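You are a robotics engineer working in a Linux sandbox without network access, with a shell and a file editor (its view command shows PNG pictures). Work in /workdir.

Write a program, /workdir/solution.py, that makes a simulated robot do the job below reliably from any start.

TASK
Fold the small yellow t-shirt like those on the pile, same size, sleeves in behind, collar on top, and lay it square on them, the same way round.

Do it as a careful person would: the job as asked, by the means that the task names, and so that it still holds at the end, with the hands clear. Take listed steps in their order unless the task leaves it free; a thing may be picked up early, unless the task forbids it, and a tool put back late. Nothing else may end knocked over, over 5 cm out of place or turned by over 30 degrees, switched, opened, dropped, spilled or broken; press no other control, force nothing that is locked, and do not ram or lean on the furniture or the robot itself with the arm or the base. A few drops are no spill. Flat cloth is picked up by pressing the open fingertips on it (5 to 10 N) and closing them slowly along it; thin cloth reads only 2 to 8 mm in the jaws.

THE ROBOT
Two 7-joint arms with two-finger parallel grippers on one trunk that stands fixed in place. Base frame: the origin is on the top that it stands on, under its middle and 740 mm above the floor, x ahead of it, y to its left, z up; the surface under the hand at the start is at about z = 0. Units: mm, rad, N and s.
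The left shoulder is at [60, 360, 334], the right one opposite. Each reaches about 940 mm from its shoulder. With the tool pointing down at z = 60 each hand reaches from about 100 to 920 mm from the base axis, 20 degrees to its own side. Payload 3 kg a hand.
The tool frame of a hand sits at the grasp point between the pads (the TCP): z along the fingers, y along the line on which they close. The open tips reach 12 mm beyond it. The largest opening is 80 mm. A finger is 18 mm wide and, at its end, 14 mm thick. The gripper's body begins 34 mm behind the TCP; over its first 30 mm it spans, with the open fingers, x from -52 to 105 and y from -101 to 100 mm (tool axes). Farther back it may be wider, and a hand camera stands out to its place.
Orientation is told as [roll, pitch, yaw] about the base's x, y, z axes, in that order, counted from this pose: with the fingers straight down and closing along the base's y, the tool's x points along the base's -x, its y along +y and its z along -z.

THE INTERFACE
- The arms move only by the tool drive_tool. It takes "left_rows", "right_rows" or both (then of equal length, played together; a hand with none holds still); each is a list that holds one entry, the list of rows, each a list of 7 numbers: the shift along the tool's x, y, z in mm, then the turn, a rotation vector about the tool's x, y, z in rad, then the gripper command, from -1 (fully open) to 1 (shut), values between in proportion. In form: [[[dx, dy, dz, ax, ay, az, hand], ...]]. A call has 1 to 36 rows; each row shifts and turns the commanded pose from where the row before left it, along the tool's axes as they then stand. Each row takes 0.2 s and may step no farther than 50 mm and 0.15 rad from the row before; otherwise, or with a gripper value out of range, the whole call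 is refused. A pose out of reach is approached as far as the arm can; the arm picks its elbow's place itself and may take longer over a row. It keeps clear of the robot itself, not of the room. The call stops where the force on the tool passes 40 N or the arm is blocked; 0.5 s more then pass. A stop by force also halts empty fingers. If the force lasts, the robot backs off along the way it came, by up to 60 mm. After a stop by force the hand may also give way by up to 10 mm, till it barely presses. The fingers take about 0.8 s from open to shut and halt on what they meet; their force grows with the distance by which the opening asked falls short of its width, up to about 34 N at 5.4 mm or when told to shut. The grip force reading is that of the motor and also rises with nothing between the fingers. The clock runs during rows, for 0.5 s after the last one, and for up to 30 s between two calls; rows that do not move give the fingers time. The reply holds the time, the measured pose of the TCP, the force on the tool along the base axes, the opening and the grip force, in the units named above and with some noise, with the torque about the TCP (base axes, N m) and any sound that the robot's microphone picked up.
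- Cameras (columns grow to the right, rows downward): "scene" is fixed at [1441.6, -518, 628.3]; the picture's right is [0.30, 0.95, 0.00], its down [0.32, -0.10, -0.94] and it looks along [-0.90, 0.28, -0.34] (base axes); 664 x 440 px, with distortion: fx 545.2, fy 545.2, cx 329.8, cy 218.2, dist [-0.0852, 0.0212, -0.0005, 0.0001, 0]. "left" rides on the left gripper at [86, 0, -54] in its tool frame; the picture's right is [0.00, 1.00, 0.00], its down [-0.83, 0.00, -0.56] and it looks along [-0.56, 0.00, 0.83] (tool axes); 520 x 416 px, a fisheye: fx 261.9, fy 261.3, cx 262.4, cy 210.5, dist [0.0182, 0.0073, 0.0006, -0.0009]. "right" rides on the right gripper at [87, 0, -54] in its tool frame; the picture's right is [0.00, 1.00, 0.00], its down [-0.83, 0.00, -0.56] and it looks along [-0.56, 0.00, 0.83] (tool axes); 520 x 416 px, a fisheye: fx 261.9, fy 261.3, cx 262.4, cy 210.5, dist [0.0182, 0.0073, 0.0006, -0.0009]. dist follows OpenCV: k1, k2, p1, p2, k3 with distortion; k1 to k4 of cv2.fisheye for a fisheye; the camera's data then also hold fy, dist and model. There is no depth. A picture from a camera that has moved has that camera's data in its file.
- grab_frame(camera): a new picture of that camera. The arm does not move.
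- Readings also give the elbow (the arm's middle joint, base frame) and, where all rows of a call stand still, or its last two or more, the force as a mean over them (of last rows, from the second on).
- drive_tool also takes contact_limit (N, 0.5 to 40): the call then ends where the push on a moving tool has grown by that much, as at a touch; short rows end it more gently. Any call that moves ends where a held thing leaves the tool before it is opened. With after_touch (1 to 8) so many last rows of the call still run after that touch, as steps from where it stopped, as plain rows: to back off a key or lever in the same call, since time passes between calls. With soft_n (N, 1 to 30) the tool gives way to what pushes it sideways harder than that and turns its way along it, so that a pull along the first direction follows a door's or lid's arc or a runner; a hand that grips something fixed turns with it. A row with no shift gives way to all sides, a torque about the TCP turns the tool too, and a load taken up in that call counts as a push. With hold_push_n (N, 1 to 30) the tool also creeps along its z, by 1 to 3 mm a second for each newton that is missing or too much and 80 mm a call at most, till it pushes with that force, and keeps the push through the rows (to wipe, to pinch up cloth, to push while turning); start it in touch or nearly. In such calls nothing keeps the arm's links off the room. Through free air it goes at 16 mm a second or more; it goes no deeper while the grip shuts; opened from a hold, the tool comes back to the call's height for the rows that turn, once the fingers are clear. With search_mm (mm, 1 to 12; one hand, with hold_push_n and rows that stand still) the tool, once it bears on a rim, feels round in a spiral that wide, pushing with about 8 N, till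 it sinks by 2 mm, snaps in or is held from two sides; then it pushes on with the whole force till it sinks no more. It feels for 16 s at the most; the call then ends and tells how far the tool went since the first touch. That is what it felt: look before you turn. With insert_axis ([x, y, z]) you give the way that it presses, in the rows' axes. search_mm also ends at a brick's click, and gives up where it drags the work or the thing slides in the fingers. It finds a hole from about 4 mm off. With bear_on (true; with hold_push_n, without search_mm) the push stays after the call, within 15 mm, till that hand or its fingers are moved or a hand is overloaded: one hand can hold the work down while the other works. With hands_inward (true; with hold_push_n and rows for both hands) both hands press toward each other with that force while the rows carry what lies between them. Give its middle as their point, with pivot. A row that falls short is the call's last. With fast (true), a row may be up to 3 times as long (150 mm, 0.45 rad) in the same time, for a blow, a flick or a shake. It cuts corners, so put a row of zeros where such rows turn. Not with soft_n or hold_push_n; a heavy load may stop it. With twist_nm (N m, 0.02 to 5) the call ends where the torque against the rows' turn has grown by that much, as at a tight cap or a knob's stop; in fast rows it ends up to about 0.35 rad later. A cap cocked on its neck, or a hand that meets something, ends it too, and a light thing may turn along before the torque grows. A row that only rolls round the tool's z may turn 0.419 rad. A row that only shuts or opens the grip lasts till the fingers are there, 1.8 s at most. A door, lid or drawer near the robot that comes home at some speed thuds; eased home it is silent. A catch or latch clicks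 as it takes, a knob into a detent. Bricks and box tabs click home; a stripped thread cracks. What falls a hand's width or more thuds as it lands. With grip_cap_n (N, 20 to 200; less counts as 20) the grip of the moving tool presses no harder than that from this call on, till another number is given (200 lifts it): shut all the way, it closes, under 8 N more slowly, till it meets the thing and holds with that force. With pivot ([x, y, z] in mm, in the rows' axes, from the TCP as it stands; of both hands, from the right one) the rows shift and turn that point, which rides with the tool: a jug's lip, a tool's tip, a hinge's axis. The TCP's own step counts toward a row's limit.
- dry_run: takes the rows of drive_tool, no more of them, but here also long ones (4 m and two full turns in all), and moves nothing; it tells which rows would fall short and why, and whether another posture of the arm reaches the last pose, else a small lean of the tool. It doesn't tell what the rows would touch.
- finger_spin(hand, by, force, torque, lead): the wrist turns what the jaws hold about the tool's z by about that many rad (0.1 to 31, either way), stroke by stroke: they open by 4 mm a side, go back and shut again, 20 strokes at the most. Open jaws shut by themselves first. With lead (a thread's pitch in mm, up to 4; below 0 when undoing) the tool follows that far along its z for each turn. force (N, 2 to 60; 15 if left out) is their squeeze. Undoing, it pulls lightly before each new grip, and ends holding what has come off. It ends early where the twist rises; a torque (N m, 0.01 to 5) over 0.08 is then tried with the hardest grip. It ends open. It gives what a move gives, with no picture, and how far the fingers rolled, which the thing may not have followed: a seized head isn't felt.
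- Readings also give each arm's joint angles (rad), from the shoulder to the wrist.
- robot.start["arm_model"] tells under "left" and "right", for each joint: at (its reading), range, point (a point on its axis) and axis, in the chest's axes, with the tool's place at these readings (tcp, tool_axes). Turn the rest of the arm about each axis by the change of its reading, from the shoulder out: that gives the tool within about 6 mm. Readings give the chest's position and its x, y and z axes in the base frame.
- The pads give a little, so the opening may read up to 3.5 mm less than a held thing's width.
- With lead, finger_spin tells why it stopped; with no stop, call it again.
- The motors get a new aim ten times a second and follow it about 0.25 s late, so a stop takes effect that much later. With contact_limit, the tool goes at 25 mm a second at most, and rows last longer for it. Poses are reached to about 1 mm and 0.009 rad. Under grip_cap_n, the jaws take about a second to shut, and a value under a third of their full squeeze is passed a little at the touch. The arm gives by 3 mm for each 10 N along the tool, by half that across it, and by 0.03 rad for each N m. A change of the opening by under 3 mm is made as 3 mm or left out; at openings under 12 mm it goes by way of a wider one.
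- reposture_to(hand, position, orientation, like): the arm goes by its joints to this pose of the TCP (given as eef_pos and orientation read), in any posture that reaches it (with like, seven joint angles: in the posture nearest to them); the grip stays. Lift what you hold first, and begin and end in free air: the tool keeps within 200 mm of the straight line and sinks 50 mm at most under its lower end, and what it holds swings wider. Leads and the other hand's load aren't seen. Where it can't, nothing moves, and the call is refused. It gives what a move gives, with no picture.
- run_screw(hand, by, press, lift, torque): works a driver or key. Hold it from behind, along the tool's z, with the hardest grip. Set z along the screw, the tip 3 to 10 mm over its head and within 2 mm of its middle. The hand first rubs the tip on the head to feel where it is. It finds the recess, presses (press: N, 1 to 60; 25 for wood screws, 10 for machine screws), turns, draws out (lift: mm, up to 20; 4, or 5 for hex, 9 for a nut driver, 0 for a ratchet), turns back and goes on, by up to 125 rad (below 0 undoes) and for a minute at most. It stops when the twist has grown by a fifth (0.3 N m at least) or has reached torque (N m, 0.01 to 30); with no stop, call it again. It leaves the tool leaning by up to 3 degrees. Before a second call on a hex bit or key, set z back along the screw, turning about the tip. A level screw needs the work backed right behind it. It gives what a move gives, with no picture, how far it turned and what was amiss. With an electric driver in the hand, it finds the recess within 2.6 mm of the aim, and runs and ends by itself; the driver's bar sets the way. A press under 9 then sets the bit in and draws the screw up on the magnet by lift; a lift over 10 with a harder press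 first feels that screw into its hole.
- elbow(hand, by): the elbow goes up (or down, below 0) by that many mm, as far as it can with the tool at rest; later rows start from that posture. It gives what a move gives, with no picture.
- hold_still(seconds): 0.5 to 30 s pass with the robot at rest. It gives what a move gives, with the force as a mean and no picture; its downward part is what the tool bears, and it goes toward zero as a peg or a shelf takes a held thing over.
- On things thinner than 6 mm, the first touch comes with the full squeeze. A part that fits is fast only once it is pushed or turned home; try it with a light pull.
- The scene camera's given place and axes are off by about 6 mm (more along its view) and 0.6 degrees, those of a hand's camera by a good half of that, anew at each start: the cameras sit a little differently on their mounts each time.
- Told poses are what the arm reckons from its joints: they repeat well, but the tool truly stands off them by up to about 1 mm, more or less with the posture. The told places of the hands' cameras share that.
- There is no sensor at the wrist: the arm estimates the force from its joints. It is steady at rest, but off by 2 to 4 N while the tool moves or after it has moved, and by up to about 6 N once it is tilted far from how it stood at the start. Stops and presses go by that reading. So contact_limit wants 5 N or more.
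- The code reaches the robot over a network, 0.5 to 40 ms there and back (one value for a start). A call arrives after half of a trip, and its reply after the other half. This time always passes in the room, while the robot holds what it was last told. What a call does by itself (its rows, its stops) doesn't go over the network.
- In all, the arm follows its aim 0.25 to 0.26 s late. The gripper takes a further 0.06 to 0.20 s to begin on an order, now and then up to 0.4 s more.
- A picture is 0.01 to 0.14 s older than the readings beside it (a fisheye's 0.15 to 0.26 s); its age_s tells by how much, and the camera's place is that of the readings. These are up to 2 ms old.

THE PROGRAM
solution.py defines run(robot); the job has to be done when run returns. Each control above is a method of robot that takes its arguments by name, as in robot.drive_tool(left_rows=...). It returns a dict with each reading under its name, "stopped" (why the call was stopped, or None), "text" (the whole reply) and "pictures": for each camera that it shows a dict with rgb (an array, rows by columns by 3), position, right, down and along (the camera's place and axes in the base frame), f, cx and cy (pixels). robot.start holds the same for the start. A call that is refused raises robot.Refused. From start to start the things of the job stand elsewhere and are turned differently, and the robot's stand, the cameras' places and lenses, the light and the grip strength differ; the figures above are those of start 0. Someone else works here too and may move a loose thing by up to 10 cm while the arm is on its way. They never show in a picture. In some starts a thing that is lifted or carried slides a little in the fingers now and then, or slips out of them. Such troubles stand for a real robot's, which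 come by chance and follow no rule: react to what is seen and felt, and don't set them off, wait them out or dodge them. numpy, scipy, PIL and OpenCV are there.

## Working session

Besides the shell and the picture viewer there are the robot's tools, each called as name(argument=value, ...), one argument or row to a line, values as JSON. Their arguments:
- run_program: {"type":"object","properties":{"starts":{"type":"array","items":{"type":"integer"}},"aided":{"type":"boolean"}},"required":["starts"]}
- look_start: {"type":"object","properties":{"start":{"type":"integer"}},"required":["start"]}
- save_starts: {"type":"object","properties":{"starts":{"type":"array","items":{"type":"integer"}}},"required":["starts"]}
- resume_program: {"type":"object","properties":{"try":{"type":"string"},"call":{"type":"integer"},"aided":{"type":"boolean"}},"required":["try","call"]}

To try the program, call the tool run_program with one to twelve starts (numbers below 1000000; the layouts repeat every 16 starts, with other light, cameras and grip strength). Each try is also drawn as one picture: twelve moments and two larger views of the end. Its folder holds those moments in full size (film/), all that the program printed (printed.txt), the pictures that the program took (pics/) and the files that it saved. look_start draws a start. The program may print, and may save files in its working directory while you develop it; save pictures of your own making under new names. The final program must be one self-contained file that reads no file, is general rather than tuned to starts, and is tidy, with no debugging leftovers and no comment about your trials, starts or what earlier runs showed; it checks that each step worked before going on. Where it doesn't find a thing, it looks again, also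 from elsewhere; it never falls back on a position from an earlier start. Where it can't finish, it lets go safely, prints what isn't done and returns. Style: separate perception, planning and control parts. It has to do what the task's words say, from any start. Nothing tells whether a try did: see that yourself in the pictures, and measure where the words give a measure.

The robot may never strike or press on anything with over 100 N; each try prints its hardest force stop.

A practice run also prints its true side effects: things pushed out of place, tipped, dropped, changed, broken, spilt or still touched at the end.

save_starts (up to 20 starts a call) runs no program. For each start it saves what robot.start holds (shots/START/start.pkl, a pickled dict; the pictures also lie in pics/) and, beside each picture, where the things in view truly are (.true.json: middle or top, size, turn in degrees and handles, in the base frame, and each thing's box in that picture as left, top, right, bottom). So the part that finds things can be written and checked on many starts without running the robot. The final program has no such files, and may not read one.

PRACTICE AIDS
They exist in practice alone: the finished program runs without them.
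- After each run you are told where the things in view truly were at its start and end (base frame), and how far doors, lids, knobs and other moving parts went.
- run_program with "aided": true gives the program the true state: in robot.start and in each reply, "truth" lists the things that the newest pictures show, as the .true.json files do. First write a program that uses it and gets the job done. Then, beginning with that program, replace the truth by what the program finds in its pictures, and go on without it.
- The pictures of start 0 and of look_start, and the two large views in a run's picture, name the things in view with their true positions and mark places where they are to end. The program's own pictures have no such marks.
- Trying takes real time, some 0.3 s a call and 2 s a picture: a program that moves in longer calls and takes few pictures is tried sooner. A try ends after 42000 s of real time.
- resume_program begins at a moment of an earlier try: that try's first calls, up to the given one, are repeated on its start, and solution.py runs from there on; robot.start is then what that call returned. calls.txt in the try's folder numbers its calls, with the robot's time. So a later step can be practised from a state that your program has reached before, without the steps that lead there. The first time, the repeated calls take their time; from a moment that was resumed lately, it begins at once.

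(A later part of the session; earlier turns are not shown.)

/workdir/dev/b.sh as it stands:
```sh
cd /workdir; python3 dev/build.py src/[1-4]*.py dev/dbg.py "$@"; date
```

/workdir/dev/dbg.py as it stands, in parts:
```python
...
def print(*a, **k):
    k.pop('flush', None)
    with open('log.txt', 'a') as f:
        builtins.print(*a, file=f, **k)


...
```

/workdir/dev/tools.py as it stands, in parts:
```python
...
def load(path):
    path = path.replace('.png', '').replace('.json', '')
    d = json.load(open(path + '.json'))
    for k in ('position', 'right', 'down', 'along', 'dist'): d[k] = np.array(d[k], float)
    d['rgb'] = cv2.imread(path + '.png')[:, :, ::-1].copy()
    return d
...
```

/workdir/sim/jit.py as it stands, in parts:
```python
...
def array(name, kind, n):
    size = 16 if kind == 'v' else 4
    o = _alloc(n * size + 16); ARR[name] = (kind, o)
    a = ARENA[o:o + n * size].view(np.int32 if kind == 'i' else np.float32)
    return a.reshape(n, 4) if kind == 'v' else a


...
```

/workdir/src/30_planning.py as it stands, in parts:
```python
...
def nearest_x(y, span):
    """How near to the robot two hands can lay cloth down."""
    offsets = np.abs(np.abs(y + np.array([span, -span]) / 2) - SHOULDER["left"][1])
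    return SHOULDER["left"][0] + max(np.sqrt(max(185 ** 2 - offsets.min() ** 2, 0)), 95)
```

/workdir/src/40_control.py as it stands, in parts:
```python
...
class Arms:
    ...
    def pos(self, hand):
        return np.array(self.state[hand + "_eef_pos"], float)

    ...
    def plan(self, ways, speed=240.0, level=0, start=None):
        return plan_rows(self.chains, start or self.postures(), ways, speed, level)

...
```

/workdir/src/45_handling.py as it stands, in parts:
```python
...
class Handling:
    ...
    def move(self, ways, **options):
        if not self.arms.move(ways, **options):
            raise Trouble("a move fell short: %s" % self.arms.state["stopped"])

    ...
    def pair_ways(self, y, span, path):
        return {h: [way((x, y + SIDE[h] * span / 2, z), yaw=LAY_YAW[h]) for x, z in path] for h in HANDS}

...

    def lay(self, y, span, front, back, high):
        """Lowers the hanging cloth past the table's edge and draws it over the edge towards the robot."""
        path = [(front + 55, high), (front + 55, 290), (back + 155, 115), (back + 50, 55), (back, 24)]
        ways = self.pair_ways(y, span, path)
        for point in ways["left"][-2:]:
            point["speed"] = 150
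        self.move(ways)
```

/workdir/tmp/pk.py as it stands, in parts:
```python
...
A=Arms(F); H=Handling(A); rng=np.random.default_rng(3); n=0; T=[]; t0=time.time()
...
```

```bash
cd /workdir; cat tmp/pk.py tmp/pl.py; cat sim/try.py; cat dev/views.py dev/tools.py; tail -3 tmp/learn_a.txt tmp/learn_b.txt
```

```text
import sys; sys.argv=['x','0']
src=open('/workdir/sim/try.py').read(); exec(src[:src.index("sid = int(sys.argv[1])")])
os.chdir('/workdir/tmp'); Fake.tick=lambda s,p,g: (s.w.update(g),s.st.update(time_s=s.st['time_s']+.04))
F=Fake(0,0); Fake.floor=lambda s,p,R:16
notes=[]; say=lambda *a: notes.append(a)
A=Arms(F); H=Handling(A); rng=np.random.default_rng(3); n=0; T=[]; t0=time.time()
while n<50:
    yw=rng.choice([0,-330]); mid=np.array([rng.uniform(280,440),yw+rng.uniform(-100,100) if n%3 else rng.uniform(-200,200)]); ang=rng.uniform(-.2,3.3); sep=rng.uniform(180,400)
    a,b=mid+heading(ang)*sep/2,mid-heading(ang)*sep/2
    if max(a[0],b[0])>470 or min(a[0],b[0])<190: continue
    for h in HANDS: A.travel(h,H.look_ways((340,mid[1]))[h][0]['pos'],LAY_YAW[h],.1)
    g=H.within_reach([(a,b)]); n+=1
    if not g: builtins.print('no',a.round(),b.round(),int(sep)); continue
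    notes.clear(); stage='pinch'; t=F.st['time_s']
    try:
        H.pinch(g,pair_yaws(**g)); stage='lift'; H.lift(yw,sep,(430,480)); stage='lay'; H.lay(yw,sep,497,nearest_x(yw,sep),440); H.let_go(HANDS,H.look_ways((340,yw))); stage='ok'
    except Trouble as e: stage+=' '+str(e)
    T.append(F.st['time_s']-t)
    if stage!='ok' or notes: builtins.print(g['left'].round(),g['right'].round(),int(sep),yw,stage,'%.0fs'%(F.st['time_s']-t),[(int(x[3][2]),[y[:40] for y in x[5]]) for x in notes][:2])
builtins.print(time.time()-t0,np.median(T))
import sys; sys.argv=['x','0']
src=open('/workdir/sim/try.py').read(); exec(src[:src.index("sid = int(sys.argv[1])")])
os.chdir('/workdir/tmp'); Fake.tick=lambda s,p,g: None
F=Fake(0,0); A=Arms(F); H=Handling(A); N='gap post table limit stretch wall miss q3 q5'.split()
for yw in (-330,0):
  for span in (200,280,370,450):
    for h in HANDS: A.travel(h,(430,yw+SIDE[h]*span/2,440),LAY_YAW[h])
    back=nearest_x(yw,span); path=[(552,440),(552,290),(back+155,115),(back+50,55),(back,24)]
    rows,s=A.plan(H.pair_ways(yw,span,path)); out=[]
    for h in HANDS:
        S=np.array([A.chains[h].strains(r.joints[None],r.pos,o)[1][0] for r,o in zip(rows[h],rows[OTHER[h]])]); i,k=np.unravel_index(S.argmax(),S.shape)
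        out.append('%s %s %.2f row %d lean %s'%(h[0],N[k],S.max(),i,rows[h][-1].lean.round(2)))
    builtins.print(yw,span,int(back),len(rows[h]),*out,rows['right'][-1].joints.round(2),'%d %s'%min(clearance(A.chains,a.joints,b.joints) for a,b in zip(*rows.values())))
yw,span=-330,260
for h in HANDS: A.travel(h,(430,yw+SIDE[h]*span/2,440),LAY_YAW[h])
back=nearest_x(yw,span); path=[(552,440),(552,290),(back+155,115),(back+50,55),(back,24)]
rows,s=A.plan(H.pair_ways(yw,span,path))
for r,o in list(zip(rows['right'],rows['left']))[-12:]: builtins.print(r.pos.round(),r.lean.round(2),r.joints.round(2),A.chains['right'].strains(r.joints[None],r.pos,o)[1][0].round(1))
"""The program on a stand-in robot with stand-in cloth. usage: try.py START [SEED]"""
import pickle, sys, os, json, builtins, time
sys.path.insert(0, '/workdir/sim')
import cloth as K
from cloth import X, V, UV, KEYS
exec(open(os.environ.get('PROG', '/workdir/solution.py')).read())
exec(open('/workdir/dev/coll.py').read())
PILES = {0:(284,188,60),1:(324,456,86),2:(343,318,113),3:(261,118,115),4:(291,416,117),5:(259,178,71),6:(299,481,85),7:(342,236,83),8:(258,98,123),9:(316,295,64),10:(310,245,77),11:(349,407,86),12:(304,263,90),13:(333,419,66),14:(313,217,83),15:(238,542,98)}
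say = builtins.print
class Fake:
    class Refused(Exception): pass
    def __init__(s, sid, seed):
        s.start = pickle.load(open(f'/workdir/shots/{sid}/start.pkl', 'rb')); s.st = dict(s.start); s.sid = sid; s.n = 0
        s.cmd = {h: (np.array(s.st[h + '_eef_pos']), rpy(*s.st[h + '_orientation'])) for h in HANDS}
        s.ch = {h: Chain(h, s.start['arm_model'][h], np.array([0, 0, 334.])) for h in HANDS}
        s.q = {h: np.array(s.st[h + '_joint angles']) for h in HANDS}
        s.rng = np.random.default_rng(seed); s.g = {h: K.Grip() for h in HANDS}; s.w = {h: 80. for h in HANDS}; s.w0 = dict(s.w); s.shut = {h: False for h in HANDS}
        s.edge, s.end = (460, -555) if sid in (6, 15) else (497, -750); s.pile = PILES[sid]
        K.material(s.rng.uniform(17, 23), s.rng.uniform(.4, .7), s.rng.uniform(.5, .9))
        c = [t for t in json.load(open(f'/workdir/shots/{sid}/pics/000_scene.true.json'))['things'] if 'yellow' in t['name']][0]['centre']
        K.crumple(s.rng, (min(c[0], 330), min(c[1], s.pile[1] - 290)))
        K.set_boxes([((s.edge - 1000, 0, -20), (1000, 3000, 20), 0), ((s.pile[0], s.pile[1], 0), (114, 94, 42), np.radians(s.pile[2] - 90))])
        s.rays = {}; s.start['truth'] = s.truth(); s.frames = []; s.hist = {h: [s.cmd[h][0]] * 5 for h in HANDS}
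    def truth(s):
        return [{'name': 'yellow', 'own_corners': X[KEYS[:4], :3].tolist(), 'neck': X[KEYS[4], :3].tolist(), 'lies_open': 0, 'top_z': float(X[:, 2].max())}]
    def on_pile(s, xy):
        l = turned(xy - np.array(s.pile[:2]), -np.radians(s.pile[2] - 90)); return (abs(l[..., 0]) < 114) & (abs(l[..., 1]) < 94), l
    def floor(s, p, R):
        return max(12 + 42 * s.on_pile(q)[0] + 3.6 / K.LAYERS * min(K.layers_at(q), 6 * K.LAYERS // 2) for q in (p[:2] + R[:2, 1] * 25, p[:2] - R[:2, 1] * 25))
    def out(s, tag, worst=None):
        s.n += 1; notes = []; pull = 0
        if all(len(g.idx) for g in s.g.values()):
            pull = max(0, norm(s.cmd['left'][0] - s.cmd['right'][0]) - norm(UV[s.g['left'].idx][:, None] - UV[s.g['right'].idx]).min() - 10) * 0.12
        for h in HANDS:
            p, R = s.cmd[h]; x, f, pts, ax = (v[0] for v in s.ch[h].forward(s.q[h][None]))
            s.st.update({h + '_eef_pos': p.round(1).tolist(), h + '_orientation': Rotation.from_matrix(R @ DOWN).as_euler('xyz').tolist(), h + '_joint angles': s.q[h].tolist(), h + '_elbow': pts[3].round().tolist(),
                h + '_ft_force': (pull * unit(s.cmd[OTHER[h]][0] - p) + s.rng.normal(0, .5, 3)).round(1).tolist(), h + '_grip_width': max(s.w[h], s.g[h].layers * 4 / K.LAYERS)})
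            if norm(x - p) > 10: notes.append('%s SHORT %d' % (h, norm(x - p)))
            if np.minimum(s.q[h] - s.ch[h].range[:, 0], s.ch[h].range[:, 1] - s.q[h]).min() < 0.02: notes.append('%s joints %s' % (h, s.q[h].round(2)))
        worst = worst or clearance(s.ch, s.q['left'], s.q['right'])
        if worst[0] < 12: notes.append('clear %d %s' % worst)
        if notes: say('call', s.n, tag, s.cmd['left'][0].round(), s.cmd['right'][0].round(), notes)
        return dict(s.st, text='')
    def tick(s, pose, gap):
        for h in HANDS:
            s.hist[h] = s.hist[h][1:] + [pose[h][0]]; p, R = np.mean(s.hist[h], 0), pose[h][1]
            if h in gap:
                if gap[h] < 1 and not s.shut[h]:
                    s.shut[h] = True; s.w0[h] = max(s.w[h], 5)
                    if p[2] < s.floor(p, R) + 6: s.g[h].take(p, R, s.w[h], (s.rng.choice([2, 4, 4]) if p[2] < 21 else 12) * K.LAYERS // 2)
                s.w[h] += np.clip(gap[h] - s.w[h], -4, 4)
                if gap[h] > 5 and s.w[h] > 8: s.shut[h] = False; s.g[h].drop()
                if s.shut[h] and len(s.g[h].idx): s.g[h].shut(1 - s.w[h] / s.w0[h])
            s.g[h].aim(p, R)
        if any(len(g.idx) for g in s.g.values()) or np.abs(V[:, :3]).max() > 12 and s.st['time_s'] < s.last + 2: K.advance(2)
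        if any(len(g.idx) for g in s.g.values()): s.last = s.st['time_s']
        s.st['time_s'] += .04
    last = 0
    def drive_tool(s, **kw):
        rows = {h: np.array(kw[h + '_rows'][0]) for h in HANDS if h + '_rows' in kw}; n = len(next(iter(rows.values()))); assert n <= 36
        worst = (999, ''); big = 3 if kw.get('fast') else 1; s.st['stopped'] = None
        for i in range(n):
            old = dict(s.cmd); gap = {h: 40 * (1 - rows[h][i][6]) for h in rows}
            for h in rows:
                p, R = s.cmd[h]; r = rows[h][i]
                assert norm(r[:3]) <= 50 * big and norm(r[3:6]) <= .15 * big
                p, R = p + R @ r[:3], R @ Rotation.from_rotvec(r[3:6]).as_matrix()
                if 'contact_limit' in kw and p[2] < s.floor(p, R): p[2] = s.floor(p, R); s.st['stopped'] = 'as was asked'
                s.cmd[h] = p, R; s.q[h] = s.ch[h].step(s.q[h][None], p, R[None])[0]
            for t in np.arange(1, 6) / 5:
                s.tick({h: (old[h][0] + (s.cmd[h][0] - old[h][0]) * t, old[h][1] @ Rotation.from_rotvec(t * turn_between(old[h][1], s.cmd[h][1])).as_matrix()) for h in HANDS}, gap)
            while all(norm(rows[h][i][:6]) < 1e-6 for h in rows) and any(abs(s.w[h] - gap[h]) > .1 for h in rows): s.tick(s.cmd, gap)
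            worst = min(worst, clearance(s.ch, s.q['left'], s.q['right']))
            if s.st['stopped']: break
        for k in range(12): s.tick(s.cmd, gap)
        return s.out('drive', worst)
    def elbow(s, hand, by):
        q = s.q[hand].copy()
        for k in range(10):
            q[2] *= 0.6; q = s.ch[hand].step(q[None], s.cmd[hand][0], s.cmd[hand][1][None], held=[2])[0]
        s.q[hand] = q; s.st['time_s'] += 1.5; s.st['stopped'] = None
        return s.out('elbow')
    def hold_still(s, **k): return s.out('still')
    def reposture_to(s, hand, position, orientation, like):
        s.cmd[hand] = np.array(position), rpy(*orientation); s.q[hand] = np.array(like); s.st['time_s'] += 2.5; s.st['stopped'] = None
        return s.out('reposture')
    def grab_frame(s, camera):
        if camera == 'scene': s.n += 1; return {'pictures': s.start['pictures'], 'truth': s.truth()}
        s.n += 1; d = dict(s.start['pictures'][camera]); p, R = s.cmd[camera]
        d.update(position=p + R @ [86, 0, -54], right=R[:, 1], down=R @ [-.83, 0, -.558], along=R @ [-.558, 0, .83], dist=[0, 0, 0, 0])
        if camera not in s.rays:
            u, v = np.meshgrid((np.arange(520) - d['cx']) / d['f'], (np.arange(416) - d['cy']) / d['fy']); t = np.hypot(u, v) + 1e-9
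            s.rays[camera] = np.dstack([u / t * np.sin(t), v / t * np.sin(t), np.cos(t)])
        ray = s.rays[camera] @ np.array([d['right'], d['down'], d['along']]); o = d['position']
        hit = lambda z: o[:2] + ray[..., :2] * ((z - o[2]) / np.minimum(ray[..., 2:], -1e-3))
        im = np.zeros((416, 520, 3)); im[:] = (150, 125, 100); g = hit(0)
        im[(g[..., 0] < s.edge) & (g[..., 1] > s.end) & (g[..., 1] < 850)] = (100, 125, 170)
        for z in (0, 10, 20, 30, 42):
            m, l = s.on_pile(hit(z)); im[m] = (130, 45, 40) if z < 21 else (205, 205, 200)
        im[m & (l[..., 0] > 30) & (abs(l[..., 1]) < 48 - (110 - l[..., 0]) * .4)] = (90, 140, 110)
        for h in HANDS: im[norm(g - SHOULDER[h][:2]) < 75] = 225
        col, row, _ = project(d, X[:, :3].astype(float)); dist = norm(X[:, :3] - o)
        m, c, _ = K.draw(np.column_stack([col, row, dist]), o, (416, 520)); im[m] = c
        d['rgb'] = np.clip(im + s.rng.normal(0, 2, im.shape), 0, 255).astype(np.uint8)
        return {'pictures': {camera: d}, 'truth': s.truth()}
sid = int(sys.argv[1]); seed = int(sys.argv[2]) if len(sys.argv) > 2 else 0
out = '/workdir/tmp/fake/f%d_start%d' % (seed, sid); os.system('rm -rf %s; mkdir -p %s' % (out, out)); os.chdir(out)
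F = Fake(sid, seed); t0 = time.time()
if len(sys.argv) > 3: exec(sys.argv[3])
run(F); say('calls', F.n, 'time %.0f real %.0f' % (F.st['time_s'], time.time() - t0))
import sys
exec(open('/workdir/dev/tools.py').read())
# usage: views.py RUN [scale] [first] [last] [starts]
scale = float(sys.argv[2]) if len(sys.argv) > 2 else 1
lo = int(sys.argv[3]) if len(sys.argv) > 3 else 1
hi = int(sys.argv[4]) if len(sys.argv) > 4 else 99
runs = sorted(sum([glob.glob(('/workdir/tmp/fake/' if r[0] == 'f' else '/workdir/runs/') + r + '_*') for r in sys.argv[1].split(',')], []), key=lambda r: (r.split('/')[-1][:3], int(r.split('start')[-1])))
if len(sys.argv) > 5: runs = [r for r in runs if r.split('start')[-1] in sys.argv[5].split(',')]
rows = []
for r in runs:
    row = []
    for f in sorted(glob.glob(r + '/v[0-9]*.png')):
        if lo <= int(os.path.basename(f)[1:3]) <= hi:
            im = cv2.imread(f)[:, :, ::-1]
            if im.shape[1] == int((BOX[3] - BOX[2]) / RES):
                m = shirt_mask(im); c = int(np.clip((np.ptp(np.nonzero(m)[1]) // 2 + np.nonzero(m)[1].min()) if m.any() else 400, 175, im.shape[1] - 175))
                im = im[50:295, c - 150:c + 150]
            row.append((np.ascontiguousarray(im), r.split('start')[-1] + ':' + os.path.basename(f)[1:-4]))
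    rows.append(row)
n = max(map(len, rows))
if len(rows) == 1 or n <= 2:
    flat = sum(rows, []); cols = min(len(flat), 4)
else:
    flat = sum([r + [(np.zeros((4, 4, 3), np.uint8), '')] * (n - len(r)) for r in rows], []); cols = n
sheet([f[0] for f in flat], cols, labels=[f[1] for f in flat], scale=scale)
import json, glob, os, sys, pickle
exec(open('/workdir/dev/base.py').read()); exec(open('/workdir/dev/cam.py').read())
def load(path):
    path = path.replace('.png', '').replace('.json', '')
    d = json.load(open(path + '.json'))
    for k in ('position', 'right', 'down', 'along', 'dist'): d[k] = np.array(d[k], float)
    d['rgb'] = cv2.imread(path + '.png')[:, :, ::-1].copy()
    return d
def sheet(ims, cols, out='/workdir/tmp/a.png', labels=None, scale=1.0):
    ims = [cv2.resize(i, None, fx=scale, fy=scale, interpolation=cv2.INTER_AREA if scale < 1 else cv2.INTER_CUBIC) if scale != 1 else i for i in ims]
    H = max(i.shape[0] for i in ims); W = max(i.shape[1] for i in ims)
    rows = -(-len(ims) // cols)
    S = np.zeros((rows * H, cols * W, 3), np.uint8)
    for n, i in enumerate(ims):
        r, c = divmod(n, cols)
        if i.ndim == 2: i = np.dstack([i] * 3)
        S[r * H:r * H + i.shape[0], c * W:c * W + i.shape[1]] = i
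        if labels: cv2.putText(S, str(labels[n]), (c * W + 4, r * H + 16), 0, 0.55, (255, 0, 0), 2)
    cv2.imwrite(out, S[:, :, ::-1])
def grid(im, box, res, step=100):
    im = im.copy()
    for x in range(int(np.ceil(box[0] / step)) * step, box[1], step):
        r = int((x - box[0]) / res); im[r, ::3] = 255; cv2.putText(im, str(x), (2, r - 2), 0, 0.35, (255, 255, 255), 1)
    for y in range(int(np.ceil(box[2] / step)) * step, box[3], step):
        c = int((y - box[2]) / res); im[::3, c] = 255; cv2.putText(im, str(y), (c + 2, im.shape[0] - 4), 0, 0.35, (255, 255, 255), 1)
    return im
def lastrun(n=-1):
    return sorted(glob.glob('/workdir/runs/*'))[n]tail: option used in invalid context -- 3
```

```bash
cd /workdir; cat sim/acts.py sim/learn.py; cat sim/t3.py; wc sim/cloth.py; sed -n 1,200p sim/cloth.py
```

```text
"""Actions without arms."""
import numpy as np, cv2, sys, time
from scipy import ndimage
import cloth as K
from cloth import X, V, UV, KEYS
exec(open('/workdir/src/10_geometry.py').read()); exec(open('/workdir/dev/cam.py').read()); exec(open('/workdir/src/25_pattern.py').read())
G = {h: K.Grip() for h in HANDS}; POSE = {h: np.array([300., 0, 300, 0]) for h in HANDS}
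RNG = np.random.default_rng(0); SHOTS = []


def reset(seed, edge=500, vary=True):
    global RNG
    RNG = np.random.default_rng(seed)
    for g in G.values(): g.drop()
    K.set_boxes([((0, 0, -500), (3000, 3000, 500), 0)])
    if vary: K.material(RNG.uniform(15, 24), RNG.uniform(.35, .8), RNG.uniform(.5, .9))
    K.crumple(RNG)
    K.set_boxes([((edge - 1000, 0, -20), (1000, 3000, 20), 0)])


def settle(most=1.2):
    for k in range(int(most / .1)):
        K.advance(5)
        if k and np.abs(V[:, :3]).max() < 25: break


def move(ways, speed=240.):
    """ways: hand -> list of (x, y, z[, yaw])"""
    track = {h: [POSE[h]] for h in ways}
    for pts in zip(*ways.values()):
        goal = {h: np.r_[p, track[h][-1][len(p):]] for h, p in zip(ways, pts)}
        n = max(1, int(np.ceil(max(max(norm(goal[h][:3] - track[h][-1][:3]) / speed, abs(goal[h][3] - track[h][-1][3]) / .68) for h in ways) / .04)))
        for h in ways: track[h] += list(np.linspace(track[h][-1], goal[h], n + 1)[1:])
    for h in ways:
        t = np.array([track[h][0]] * 3 + track[h] + [track[h][-1]] * 10); track[h] = ndimage.uniform_filter1d(t, 6, axis=0, mode='nearest')
    for row in zip(*track.values()):
        for h, p in zip(ways, row): POSE[h] = p; G[h].aim(p[:3], rpy(0, 0, p[3]))
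        K.advance(2)


def pinch(grabs, gap=44, most=None):
    for h, (p, yaw) in grabs.items():
        n = K.layers_at(p) * 2 // K.LAYERS; floor = 0
        POSE[h] = np.array([p[0], p[1], 12 + min(n, 6) * 1.8 + floor, yaw])
        G[h].take(POSE[h][:3], rpy(0, 0, yaw), gap, (most or RNG.choice([2, 4, 4])) * K.LAYERS // 2)
    for s in np.linspace(0, 1, 9)[1:]:
        for h in grabs: G[h].shut(s); G[h].aim(POSE[h][:3], rpy(0, 0, POSE[h][3]))
        K.advance(2)
    return all(len(G[h].idx) for h in grabs)


def release(*hands):
    for h in hands: G[h].drop()
    settle()


def picture():
    x = X[:, :3].astype(float); shape = (int((BOX[1] - BOX[0]) / RES), int((BOX[3] - BOX[2]) / RES))
    scr = np.column_stack([to_cell(x[:, :2])[:, ::-1], 2000 - x[:, 2]])
    m, col, _ = K.draw(scr, np.array([0, 0, 1e5]), shape)
    im = np.zeros(shape + (3,), np.uint8); im[:] = (100, 125, 170); im[m] = col
    return im, ndimage.binary_fill_holes(m)


def shot(tag, view=0, marks=()):
    im = K.top_view(size=640, view=view); c = (X[:, :2].min(0) + X[:, :2].max(0)) / 2
    for p in marks: cv2.circle(im, tuple(int(v) for v in ((np.array(p[:2]) - c) / 2 + 160)[::-1]), 4, (255, 0, 0), 2)
    SHOTS.append((im, tag))


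def show(cols, scale=.62):
    K.sheet([s[0] for s in SHOTS], cols, [s[1] for s in SHOTS], scale)


def cover():
    return picture()[1].sum() * RES ** 2 / (2 * cv2.contourArea(np.array(K.HALF, np.float32)))


def held(h):
    w = G[h].where()
    return None if w is None else np.round(w).astype(int).tolist()


def taut(a='left', b='right'):
    """how far apart the hands can be"""
    return norm(UV[G[a].idx][:, None] - UV[G[b].idx]).min() + 14


def farthest(m, p):
    c = outline(m); return c[np.argmax(norm(c - np.array(p[:2])))]


def grab(m, p, along=0):
    u = inward(m, p)
    return (p + u * 10, angle_of(u) - np.pi / 2) if along else (p + u * 20, angle_of(u))


def corner(k):
    return X[KEYS[k], :3].astype(float)


def where(v, u):
    k = np.argsort(norm(UV - [v, u]) + 100 * (K.SIDE < 0))[:6]
    A = np.linalg.lstsq(np.c_[UV[k], np.ones(6)], X[k, :3], rcond=None)[0]
    return (np.r_[v, u, 1] @ A)[:2]


def arc(g, to, rise=0.85, z0=16, z1=28, n=6):
    r = norm(to - g) / 2
    return [at(g + (to - g) * (1 - np.cos(t)) / 2, z0 + (z1 - z0) * t / np.pi + rise * r * np.sin(t)) for t in np.linspace(0, np.pi, n + 1)[1:]]


def measure():
    m = picture()[1]; pts = to_mm(np.argwhere(m)).astype(np.float32)
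    (cx, cy), (a, b), ang = cv2.minAreaRect(pts)
    return '%dx%d f%.2f z%d' % (min(a, b), max(a, b), m.sum() * RES ** 2 / ((a + 2) * (b + 2)), X[:, 2].max())


def save():
    return X.copy()


def restore(s):
    for g in G.values(): g.drop()
    K.place(s[:, :3])


def shake(hands, step, times=4, fast=3):
    """rows of 0.2 s to and fro, followed with lag"""
    base = {h: POSE[h].copy() for h in hands}
    t = np.r_[0, np.tile([1, 0], times), 0, 0, 0]; t = np.interp(np.arange(0, len(t) - 1, .1), np.arange(len(t)), t)
    for k in range(2): t = ndimage.uniform_filter1d(t, 5, mode='nearest')
    for s in t:
        for h in hands: G[h].aim(base[h][:3] + s * np.array(step), rpy(0, 0, base[h][3]))
        K.advance(1)


def front_area():
    x = X[:, :3].astype(float); scr = np.column_stack([(x[:, 1] - x[:, 1].min()) / 2 + 3, (x[:, 2].max() - x[:, 2]) / 2 + 3, 2000 - x[:, 0]])
    return K.draw(scr, np.array([1e5, 0, 0]), (300, 300))[0].sum() * 4 / SHIRT.area


def name(h):
    if not len(G[h].idx): return 'none'
    uv = UV[G[h].idx]
    if norm(uv - uv.mean(0)).max() > 48: return 'dirty'
    v, u = uv.mean(0); s = '+' if v > 0 else '-'; v = abs(v)
    return ('H' + s if u < 45 and v > 100 else 'hem' if u < 45 else 'S' + s if v > 185 else 'sh' + s if u > 320 and v > 95 else 'N' + s if u > 360 else 'side' if v > 120 else 'mid')
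"""random flips, to learn which pairs open the shirt"""
import acts, pickle, os
from acts import *
EDGE=500
def lay(D, yw=-320):
    a,b=POSE['left'],POSE['right']
    path=[(430,490),(EDGE+55,440),(EDGE+55,290),(330,115),(225,55),(175,22)]
    move({'left':[at(a,110)]+[(x,yw+D/2,z,-np.pi/2) for x,z in path],'right':[at(b,110)]+[(x,yw-D/2,z,np.pi/2) for x,z in path]},230)
    release('left','right')
def flip(a,b,gap=44):
    if a[1]<b[1]: a,b=b,a
    yaw=angle_of(a-b)
    if not pinch({'left':(a,yaw-np.pi),'right':(b,yaw)},gap): release('left','right'); return None
    D=taut()-6; tag=(name('left'),name('right'),D,G['left'].where(),G['right'].where()); lay(D); return tag
def look():
    m=picture()[1]; m[int((EDGE+4-BOX[0])/RES):]=False
    m=largest(m)
    return Shape(m,EDGE) if m.sum()>1000 else None
def openness():
    """share of the cloth that is not stacked, on the unrolled table"""
    x=X[:,:3].astype(float); x[:,0]+=np.maximum(-x[:,2],0)
    m=np.zeros((500,500),np.uint8); p=np.round((x[:,:2]-x[:,:2].min(0))/2*8).astype(np.int32)
    for t in K.TRIS: cv2.fillConvexPoly(m,p[t],1,shift=3)
    return m.sum()*4/SHIRT.area
def corners(S):
    sh=S.sharpness(); hull=cv2.convexHull(S.edge.astype(np.float32),returnPoints=False)[:,0]
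    bonus=np.zeros(len(sh)); bonus[hull]=0.1; out=[]
    for i in np.argsort(-(sh+bonus)):
        if sh[i]+bonus[i]>0.14 and all(norm(S.edge[i]-S.edge[j])>40 for j in out): out.append(i)
    q=[]
    for i in out:
        p=S.edge[i]+20*S.inward(S.edge[i])
        if p[0]>S.front-32:
            ok=S.edge[:,0]<S.front-32
            if not ok.any(): continue
            i=np.argmin(norm(S.edge-p)+1e4*~ok); p=S.edge[i]+20*S.inward(S.edge[i]); p[0]=min(p[0],S.front-32)
            q.append((p,0.,1.))
        else: q.append((p,sh[i],0.))
    return q
def pairs(S,held):
    C=corners(S); out=[]
    for i,(a,sa,ca) in enumerate(C):
        for b,sb,cb in C[:i]:
            sep=norm(a-b)
            if sep<125: continue
            t=(b-a)/sep; n=perp(t); n=n*np.sign((a-S.centre)@n)
            depth=(S.sparse-a)@n; along=(S.edge-a)@t
            gap=S.distance(a+np.linspace(0,1,12)[:,None]*(b-a)).max()
            old=[min([norm(p-h) for h in held]+[300]) for p in (a,b)]
            out.append((a,b,dict(sep=sep,beyond=np.mean(depth>18),reach=depth.max(),over=max(-along.min(),0)+max(along.max()-sep,0),
                smin=min(sa,sb),smax=max(sa,sb),cut=ca+cb,gap=gap,omin=min(old),omax=max(old),far=n[0],area=S.area/SHIRT.area,first=float(not held))))
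    return out
def guess(f):
    return min(f['sep'],380)/300-3*f['beyond']-f['over']/400+.5*f['smin']+min(f['omax'],200)/300+.2*f['far']
if __name__=='__main__':
    tagname=sys.argv[1]
    for seed in range(int(sys.argv[2]),int(sys.argv[3])):
        reset(seed); held=[]; rec=[]
        for n in range(5):
            S=look()
            if S is None: break
            P=pairs(S,held)
            if not P: break
            s=save(); o0=openness(); g=np.array([guess(p[2]) for p in P]); res=[]
            for k in np.argsort(-(g+0.3*acts.RNG.gumbel(size=len(g))))[:5]:
                restore(s); tag=flip(*P[k][:2])
                res.append(dict(P[k][2],a=P[k][0],b=P[k][1],tag=tag,open=openness() if tag else o0,before=o0,state=save()[:,:3].copy(),held=[POSE[h][:2].copy() for h in HANDS] if tag else held))
            rec.append(dict(state=s[:,:3],res=res,Q=K.Q.copy()))
            r=res[0]; restore(r['state']); held=r['held']
            if r['open']>.9: break
        pickle.dump(rec,open('/workdir/tmp/learn/%s_%d.pkl'%(tagname,seed),'wb'))
        print(seed,[[int(100*r['open']) for r in q['res']] for q in rec],flush=True)
import acts
from acts import *
t0=time.time()
for mat in ((15,.4,.6),(20,.6,.7),(26,.8,.8)):
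    K.material(*mat); K.set_boxes([((-500,0,-20),(1000,3000,20),0)])
    K.flat(np.array([260.,-370]),-np.pi/2,1); K.advance(5)
    far=np.sign(UV[np.argmax(X[:,0]),0])
    a,b=where(far*90,14),where(far*90,385)
    pinch({'left':(a,1.57),'right':(b,1.57)},36)
    D=a[1]-b[1]-2; yh=-165; xo=560
    L=lambda x,z:(x,yh,z); R=lambda x,z:(x,yh-D,z)
    path=[(a[0]+20,120),(430,380),(xo,340),(xo,270),(330,110),(230,50),(190,22)]
    move({'left':[L(*p) for p in path],'right':[R(*p) for p in path]},190); release('left','right'); shot('A')
    gh,gs=where(-far*141,15),where(-far*182,328); v=unit(where(-far*100,200)-where(0,200))
    pinch({'left':(gh,0),'right':(gs,1.57)},36)
    move({'left':arc(gh,gh-v*2*(141-94)),'right':arc(gs,gs-v*2*(182-94))},130); release('left','right'); shot('B '+measure())
    s=save(); u=unit(where(0,300)-where(0,50))
    g=where(0,12); pinch({'right':(g,angle_of(u)-np.pi/2)}); move({'right':arc(g,g+u*2*(186-12),.7,16,38)},150); release('right'); shot('L1 '+measure())
    restore(s); a,b=where(-70,15),where(70,15); pinch({'right':(a,0),'left':(b,0)}); move({'right':arc(a,a+u*2*(186-15),.7,16,38),'left':arc(b,b+u*2*(186-15),.7,16,38)},150); release('left','right'); shot('L2 '+measure())
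    s=save(); m=picture()[1]; P=to_mm(np.argwhere(m)); mid=P.mean(0); g=mid+(np.percentile((P-mid)@u,.5)+14)*u
    for hands in ({'left':0},{'left':70,'right':-70}):
        restore(s); pinch({h:(g+perp(u)*o,angle_of(u)-np.pi/2) for h,o in hands.items()},most=12)
        move({h:[at(g+perp(u)*o+a*u,z) for a,z in ((30,120),(100,300),(100,300),(100,240),(240,90),(320,35))] for h,o in hands.items()},130); release(*hands); shot('C%d '%len(hands)+measure())
print(time.time()-t0); show(6,.68)
  541  3544 20821 sim/cloth.py
"""A stand-in cloth (position-based, small steps) for trying out strategies offline."""
import os
import numpy as np, cv2
from scipy.spatial import Delaunay
from jit import array, kernel, macro

LAYERS = int(os.environ.get('LAYERS', 2))
STEP = float(os.environ.get('STEP', 23))
HALF = [(0, 0), (155, 0), (152, 244), (188, 236), (239, 306), (148, 380), (52, 418), (28, 406), (0, 403)]
OPEN_EDGE = {0, 3, 6, 7}


def build():
    pts, opens = [], []
    for k, (a, b) in enumerate(zip(HALF[:-1], HALF[1:])):
        a, b = np.array(a, float), np.array(b, float)
        n = max(1, int(round(np.linalg.norm(b - a) / STEP)))
        for i in range(n):
            pts.append(a + (b - a) * i / n); opens.append(k in OPEN_EDGE and (i > 0 or k == 0 or k - 1 in OPEN_EDGE))
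    pts.append(np.array(HALF[-1], float)); opens.append(True)
    ring = np.array(pts + [p * [-1, 1] for p in pts[-2:0:-1]]); opens = np.array(opens + opens[-2:0:-1])
    poly = ring.astype(np.float32).reshape(-1, 1, 2)
    rng = np.random.default_rng(1); inner = []
    for r, u in enumerate(np.arange(STEP * .87, 415, STEP * .87)):
        for v in np.arange(-12, 13) * STEP + (r % 2) * STEP / 2:
            if cv2.pointPolygonTest(poly, (float(v), float(u)), True) > STEP * .55: inner.append((v, u))
    uv = np.vstack([ring, inner]); nb = len(ring)
    for it in range(6):
        tri = Delaunay(uv).simplices
        tri = tri[[cv2.pointPolygonTest(poly, tuple(map(float, c)), True) > 1.5 for c in uv[tri].mean(1)]]
        acc, cnt = np.zeros_like(uv), np.zeros(len(uv))
        for i in range(3):
            np.add.at(acc, tri[:, i], uv[tri].mean(1)); np.add.at(cnt, tri[:, i], 1)
        if it < 5: uv[nb:] = (acc / np.maximum(cnt, 1)[:, None])[nb:]
    a, b, c = (uv[tri[:, i]] for i in range(3))
    flip = (b - a)[:, 0] * (c - a)[:, 1] - (b - a)[:, 1] * (c - a)[:, 0] < 0
    tri[flip] = tri[flip][:, ::-1]
    side = np.zeros(len(uv)); tside = np.ones(len(tri))
    if LAYERS == 2:
        free = np.r_[opens, np.ones(len(uv) - nb, bool)]
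        twin = np.arange(len(uv)); twin[free] = len(uv) + np.arange(free.sum())
        side = np.r_[free * 1., -np.ones(free.sum())]
        back = twin[tri][:, ::-1]; back = back[(back >= len(uv)).any(1)]
        uv = np.vstack([uv, uv[free]]); tside = np.r_[tside, -np.ones(len(back))]; tri = np.vstack([tri, back])
    edges = {}
    for t, (a, b, c) in enumerate(tri):
        for i, j, k in ((a, b, c), (b, c, a), (c, a, b)): edges.setdefault((min(i, j), max(i, j)), []).append((k, tside[t]))
    bends, weights = [], []
    for (i, j), o in edges.items():
        for s in (1, -1):
            q = [k for k, f in o if f == s]
            if len(q) == 2:
                P = uv[[i, j, q[0], q[1]]]
                cot = lambda u, v: (u @ v) / abs(u[0] * v[1] - u[1] * v[0])
                e0, e1, e2, e3, e4 = P[1] - P[0], P[2] - P[0], P[3] - P[0], P[2] - P[1], P[3] - P[1]
                c1, c2, c3, c4 = cot(e0, e1), cot(e0, e2), cot(-e0, e3), cot(-e0, e4)
                area = (abs(e0[0] * e1[1] - e0[1] * e1[0]) + abs(e0[0] * e2[1] - e0[1] * e2[0])) / 2
                bends.append((i, j, q[0], q[1])); weights.append(np.array([c3 + c4, c1 + c2, -c1 - c3, -c2 - c4]) / np.sqrt(area))
    return uv, side, tri, tside, np.array(list(edges)), np.array(bends), np.array(weights)


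UV, SIDE, TRIS, TSIDE, EDGES, BENDS, BWEIGHT = build()
NV, NT, NE, NB = len(UV), len(TRIS), len(EDGES), len(BENDS)
NE2, NB4, MAXC = 2 * NE, 4 * NB, 120000
X, P, V, GOAL = (array(n, 'v', NV) for n in ('X', 'P', 'V', 'GOAL'))
W = array('W', 'f', NV)
E = array('E', 'i', NE2); E[:] = EDGES.ravel()
L = array('L', 'f', NE2); L[::2] = np.linalg.norm(UV[EDGES[:, 0]] - UV[EDGES[:, 1]], axis=1)
T = array('T', 'i', 3 * NT); T[:] = TRIS.ravel()
B = array('B', 'i', NB4); B[:] = BENDS.ravel()
BW = array('BW', 'f', NB4); BW[:] = BWEIGHT.ravel()
LO, HI = array('LO', 'v', NE + NT + NV), array('HI', 'v', NE + NT + NV)
ORD = array('ORD', 'i', NE + NT + NV); KLO = array('KLO', 'f', NE + NT + NV); KHI = array('KHI', 'f', NE + NT + NV)
SLO, SHI = array('SLO', 'v', NE + NT + NV), array('SHI', 'v', NE + NT + NV)
CVT, CEE = array('CVT', 'i', 2 * MAXC), array('CEE', 'i', 2 * MAXC)
MVT, MEE = array('MVT', 'i', NV * NT), array('MEE', 'i', NE * NE)
CI, CW, CN = array('CI', 'i', 4 * MAXC), array('CW', 'f', 4 * MAXC), array('CN', 'v', 4 * MAXC)
N = array('N', 'i', 16)            # 0 vt candidates, 1 ee candidates, 2 contacts, 3 stamp, 4 substeps left to the goal, 5 boxes
Q = array('Q', 'f', 16)            # 0 thickness, 1 mu cloth, 2 mu table, 3 bend, 4 air, 5 margin
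BOXES = array('BOXES', 'v', 16)    # centre, half size, x axis, y axis
DT = 0.001
N[3] = 10
NTV = NT + NV


@macro
def near_vt():
    a = X[ia]
    e1 = X[ib] - a
    e2 = X[ic] - a
    r = X[iv] - a
    n = cross(e1, e2)
    nn = 1.0 / (sq(n) + 1e-6)
    wb = dot(cross(r, e2), n) * nn
    wc = dot(cross(e1, r), n) * nn
    wa = 1.0 - wb - wc
    n = n * sqrt(nn)
    d = dot(r, n)
    inside = min(wa, min(wb, wc))


@macro
def near_ee():
    a = X[iv]
    e1 = X[ia] - a
    r = X[ib]
    e2 = X[ic] - r
    r = r - a
    n = cross(e1, e2)
    n2 = sq(n)
    nn = 1.0 / (n2 + 1e-6)
    wb = dot(cross(r, e2), n) * nn
    wc = dot(cross(r, e1), n) * nn
    n = n * sqrt(nn)
    d = -dot(r, n)
    inside = min(min(wb, 1.0 - wb), min(wc, 1.0 - wc))


@kernel
def boxes():
    m = Q[5] * 0.5
    for k in range(NE):
        a = X[E[2 * k]]
        b = X[E[2 * k + 1]]
        LO[k] = min(a, b) - m
        HI[k] = max(a, b) + m
    for k in range(NT):
        a = X[T[3 * k]]
        b = X[T[3 * k + 1]]
        c = X[T[3 * k + 2]]
        LO[k + NE] = min(min(a, b), c) - m
        HI[k + NE] = max(max(a, b), c) + m
    for k in range(NV):
        LO[k + (NE + NT)] = X[k] - m
        HI[k + (NE + NT)] = X[k] + m


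@kernel
def broad():
    m = Q[5]
    c = 0
    for p in range(NE):
        lo = SLO[p]
        hi = SHI[p]
        far = KHI[p]
        for q in range(p + 1, NE):
            if KLO[q] > far:
                break
            if top(max(lo - SHI[q], SLO[q] - hi)) > 0.0:
                continue
            k = ORD[p]
            l = ORD[q]
            if k > l:
                k = ORD[q]
                l = ORD[p]
            iv = E[2 * k]
            ia = E[2 * k + 1]
            ib = E[2 * l]
            ic = E[2 * l + 1]
            if iv == ib or iv == ic or ia == ib or ia == ic:
                continue
            near_ee()
            if abs(d) < m and inside > -0.4 and c < 2 * MAXC - 2:
                CEE[c] = k
                CEE[c + 1] = l
                c += 2
    N[1] = c
    c = 0
    for p in range(NE, NE + NTV):
        lo = SLO[p]
        hi = SHI[p]
        far = KHI[p]
        for q in range(p + 1, NE + NTV):
            if KLO[q] > far:
                break
            if top(max(lo - SHI[q], SLO[q] - hi)) > 0.0:
                continue
            k = ORD[p]
            iv = ORD[q]
            if k > iv:
                k = ORD[q]
                iv = ORD[p]
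            if k >= NT or iv < NT:
                continue
            iv -= NT
            ia = T[3 * k]
            ib = T[3 * k + 1]
            ic = T[3 * k + 2]
            if iv == ia or iv == ib or iv == ic:
                continue
            near_vt()
            if abs(d) < m and inside > -0.5 and c < 2 * MAXC - 2:
                CVT[c] = iv
                CVT[c + 1] = k
                c += 2
    N[0] = c


@macro
def remember():
```

```bash
cd /workdir; python3 - <<'E'
import re
p='src/45_handling.py'; s=open(p).read()
old=s[s.index("    def lay(self"):]
new='''    def lay(self, y, span, front, high):
        """Lowers the hanging cloth past the table's edge and draws it over the edge towards the robot."""
        for short, low in ((0, 24), (0, 45), (25, 45), (50, 45), (80, 60)):
            back = nearest_x(y, span) + short
            ways = self.pair_ways(y, span, [(front + 55, high), (front + 55, 290), (back + 155, 120), (back + 50, low + 30),
                                            (back, low)])
            for point in ways["left"][-2:]:
                point["speed"] = 150
            if self.arms.plan(ways)[1] < 0.9:
                break
        self.move(ways)
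'''
s=s.replace(old,new); open(p,'w').write(s)
p='tmp/pk.py'; s=open(p).read(); s=s.replace("H.lay(yw,sep,497,nearest_x(yw,sep),440);","H.lay(yw,sep,497,440); builtins.print('   ',yw,int(sep),A.pos('right').round());"); open(p,'w').write(s)
E
bash dev/b.sh dev/e13.py; LAYERS=1 python3 tmp/pk.py | tail -70
```

```text
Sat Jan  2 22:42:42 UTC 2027
    -330 200 [ 231. -430.   24.]
    0 309 [ 155. -155.   24.]
no [ 204. -438.] [ 449. -422.] 245
    -330 283 [ 207. -472.   45.]
    0 199 [ 155. -100.   24.]
    -330 244 [ 220. -452.   45.]
    -330 314 [ 194. -487.   45.]
    -330 198 [ 232. -429.   45.]
no [ 213. -353.] [ 409. -422.] 207
    0 191 [155. -96.  24.]
    0 327 [ 155. -164.   24.]
    -330 266 [ 213. -463.   45.]
    -330 256 [ 217. -458.   45.]
    -330 249 [ 219. -455.   45.]
    0 223 [ 155. -112.   24.]
    -330 254 [ 217. -457.   45.]
no [ 212. -316.] [ 420. -329.] 207
    0 181 [155. -91.  24.]
    0 247 [ 155. -124.   24.]
    -330 352 [ 173. -506.   24.]
    -330 251 [ 218. -456.   45.]
    -330 185 [ 234. -423.   45.]
    -330 321 [ 191. -491.   24.]
    0 325 [ 155. -162.   24.]
    -330 338 [ 182. -499.   45.]
    -330 303 [ 199. -482.   45.]
    0 299 [ 155. -150.   24.]
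    -330 333 [ 210. -497.   45.]
    0 221 [ 155. -111.   24.]
    -330 286 [ 206. -473.   45.]
    -330 314 [ 194. -487.   45.]
    -330 383 [ 155. -522.   24.]
    0 209 [ 155. -105.   24.]
no [289. 196.] [434.  67.] 194
    0 324 [ 155. -162.   24.]
    -330 230 [ 224. -445.   45.]
no [363. -63.] [ 271. -298.] 252
no [ 251. -340.] [ 457. -349.] 206
    0 339 [ 155. -170.   24.]
    -330 318 [ 192. -489.   45.]
    0 186 [155. -93.  24.]
    0 236 [ 155. -118.   24.]
    -330 313 [ 195. -486.   45.]
    -330 195 [ 232. -428.   45.]
    -330 239 [ 222. -450.   45.]
    -330 378 [ 155. -520.   24.]
no [ 382. -208.] [ 247. -364.] 206
    -330 395 [ 155. -528.   24.]
    -330 261 [ 215. -461.   45.]
    0 255 [ 155. -128.   24.]
33.161298513412476 17.759999999996467
```

```bash
cd /workdir; ls runs | tr '\n' ' '; ls runs/015_* | head -40; python3 - <<'E'
import json,glob
for s in range(16):
    t=[t for t in json.load(open(f'/workdir/shots/{s}/pics/000_scene.true.json'))['things'] if 'yellow' in t['name']]
    if t:
        t=t[0]; import numpy as np
        c=np.array(t['centre']); print(s,c.round(),(np.array(t['own_corners'])-c*[1,1,0]).round().astype(int).tolist(),(np.array(t['neck'])-c*[1,1,0]).round())
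E
```

```text
002_start0 003_start0 004_start1 004_start2 004_start3 004_start4 004_start5 004_start6 004_start7 004_start8 005_start0 005_start10 005_start11 005_start12 005_start13 005_start14 005_start15 005_start9 006_start0 007_start0 007_start10 007_start12 007_start2 007_start7 007_start9 008_start1 008_start11 008_start15 008_start6 009_start1 009_start11 009_start13 009_start15 009_start4 009_start6 010_start13 011_start13 012_start15 013_start13 014_start0 014_start15 014_start2 014_start3 014_start6 014_start8 015_start0 015_start12 015_start15 015_start2 015_start4 015_start8 runs/015_start0:
calls.txt
film
film.png
log.txt
pics
printed.txt
solution.py
v01_start.png
v02_trail.png
v03_diag.png

runs/015_start12:
calls.txt
film
film.png
log.txt
pics
printed.txt
solution.py
v01_start.png
v02_trail.png
v03_diag.png
v04_s1turn.png
v05_side1.png
v06_s2turn.png
v07_side2.png

runs/015_start15:
calls.txt
film
film.png
log.txt
pics
printed.txt
solution.py
v01_start.png
v02_trail.png
v03_diag.png

0 [ 346. -113.   22.] [[54, 14, 3], [-5, -5, 2], [-20, 67, 1], [22, -121, 2]] [-51. -25.   2.]
1 [283. 193.  22.] [[55, 8, 3], [-5, -4, 2], [-14, 69, 1], [10, -123, 2]] [-54. -20.   2.]
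2 [268.  20.  22.] [[47, 30, 3], [-3, -6, 2], [-41, 57, 1], [59, -108, 2]] [-41. -41.   2.]
3 [ 318. -200.   22.] [[43, 36, 3], [-3, -6, 2], [-47, 52, 1], [71, -100, 2]] [-36. -45.   2.]
4 [319.  73.  22.] [[50, 25, 3], [-4, -6, 2], [-35, 61, 1], [48, -113, 2]] [-45. -36.   2.]
5 [286. -69.  22.] [[55, 5, 3], [-6, -4, 2], [-10, 69, 1], [2, -123, 2]] [-55. -17.   2.]
6 [280. 208.  22.] [[50, 24, 3], [-4, -6, 2], [-33, 62, 1], [46, -114, 2]] [-45. -36.   2.]
7 [229.  -4.  22.] [[46, 31, 3], [-3, -7, 2], [-43, 56, 1], [62, -106, 2]] [-40. -42.   2.]
8 [ 351. -195.   22.] [[54, 13, 3], [-5, -5, 2], [-20, 67, 1], [21, -121, 2]] [-51. -25.   2.]
9 [344.  44.  22.] [[53, 19, 3], [-4, -5, 2], [-26, 65, 1], [33, -118, 2]] [-49. -30.   2.]
10 [269.  10.  22.] [[49, 26, 3], [-4, -6, 2], [-36, 61, 1], [49, -113, 2]] [-44. -37.   2.]
11 [302. 200.  22.] [[40, 38, 3], [-2, -7, 2], [-51, 48, 1], [79, -95, 2]] [-32. -48.   2.]
12 [258.  17.  22.] [[47, 29, 3], [-3, -6, 2], [-40, 57, 1], [58, -109, 2]] [-41. -41.   2.]
13 [274.  73.  22.] [[53, 16, 3], [-5, -5, 2], [-24, 66, 1], [27, -120, 2]] [-51. -28.   2.]
14 [279. -28.  22.] [[56, 3, 3], [-6, -4, 2], [-7, 70, 1], [-1, -123, 2]] [-55. -16.   2.]
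15 [297. 238.  22.] [[55, 1, 3], [-6, -4, 2], [-6, 70, 1], [-6, -123, 2]] [-56. -14.   2.]
```

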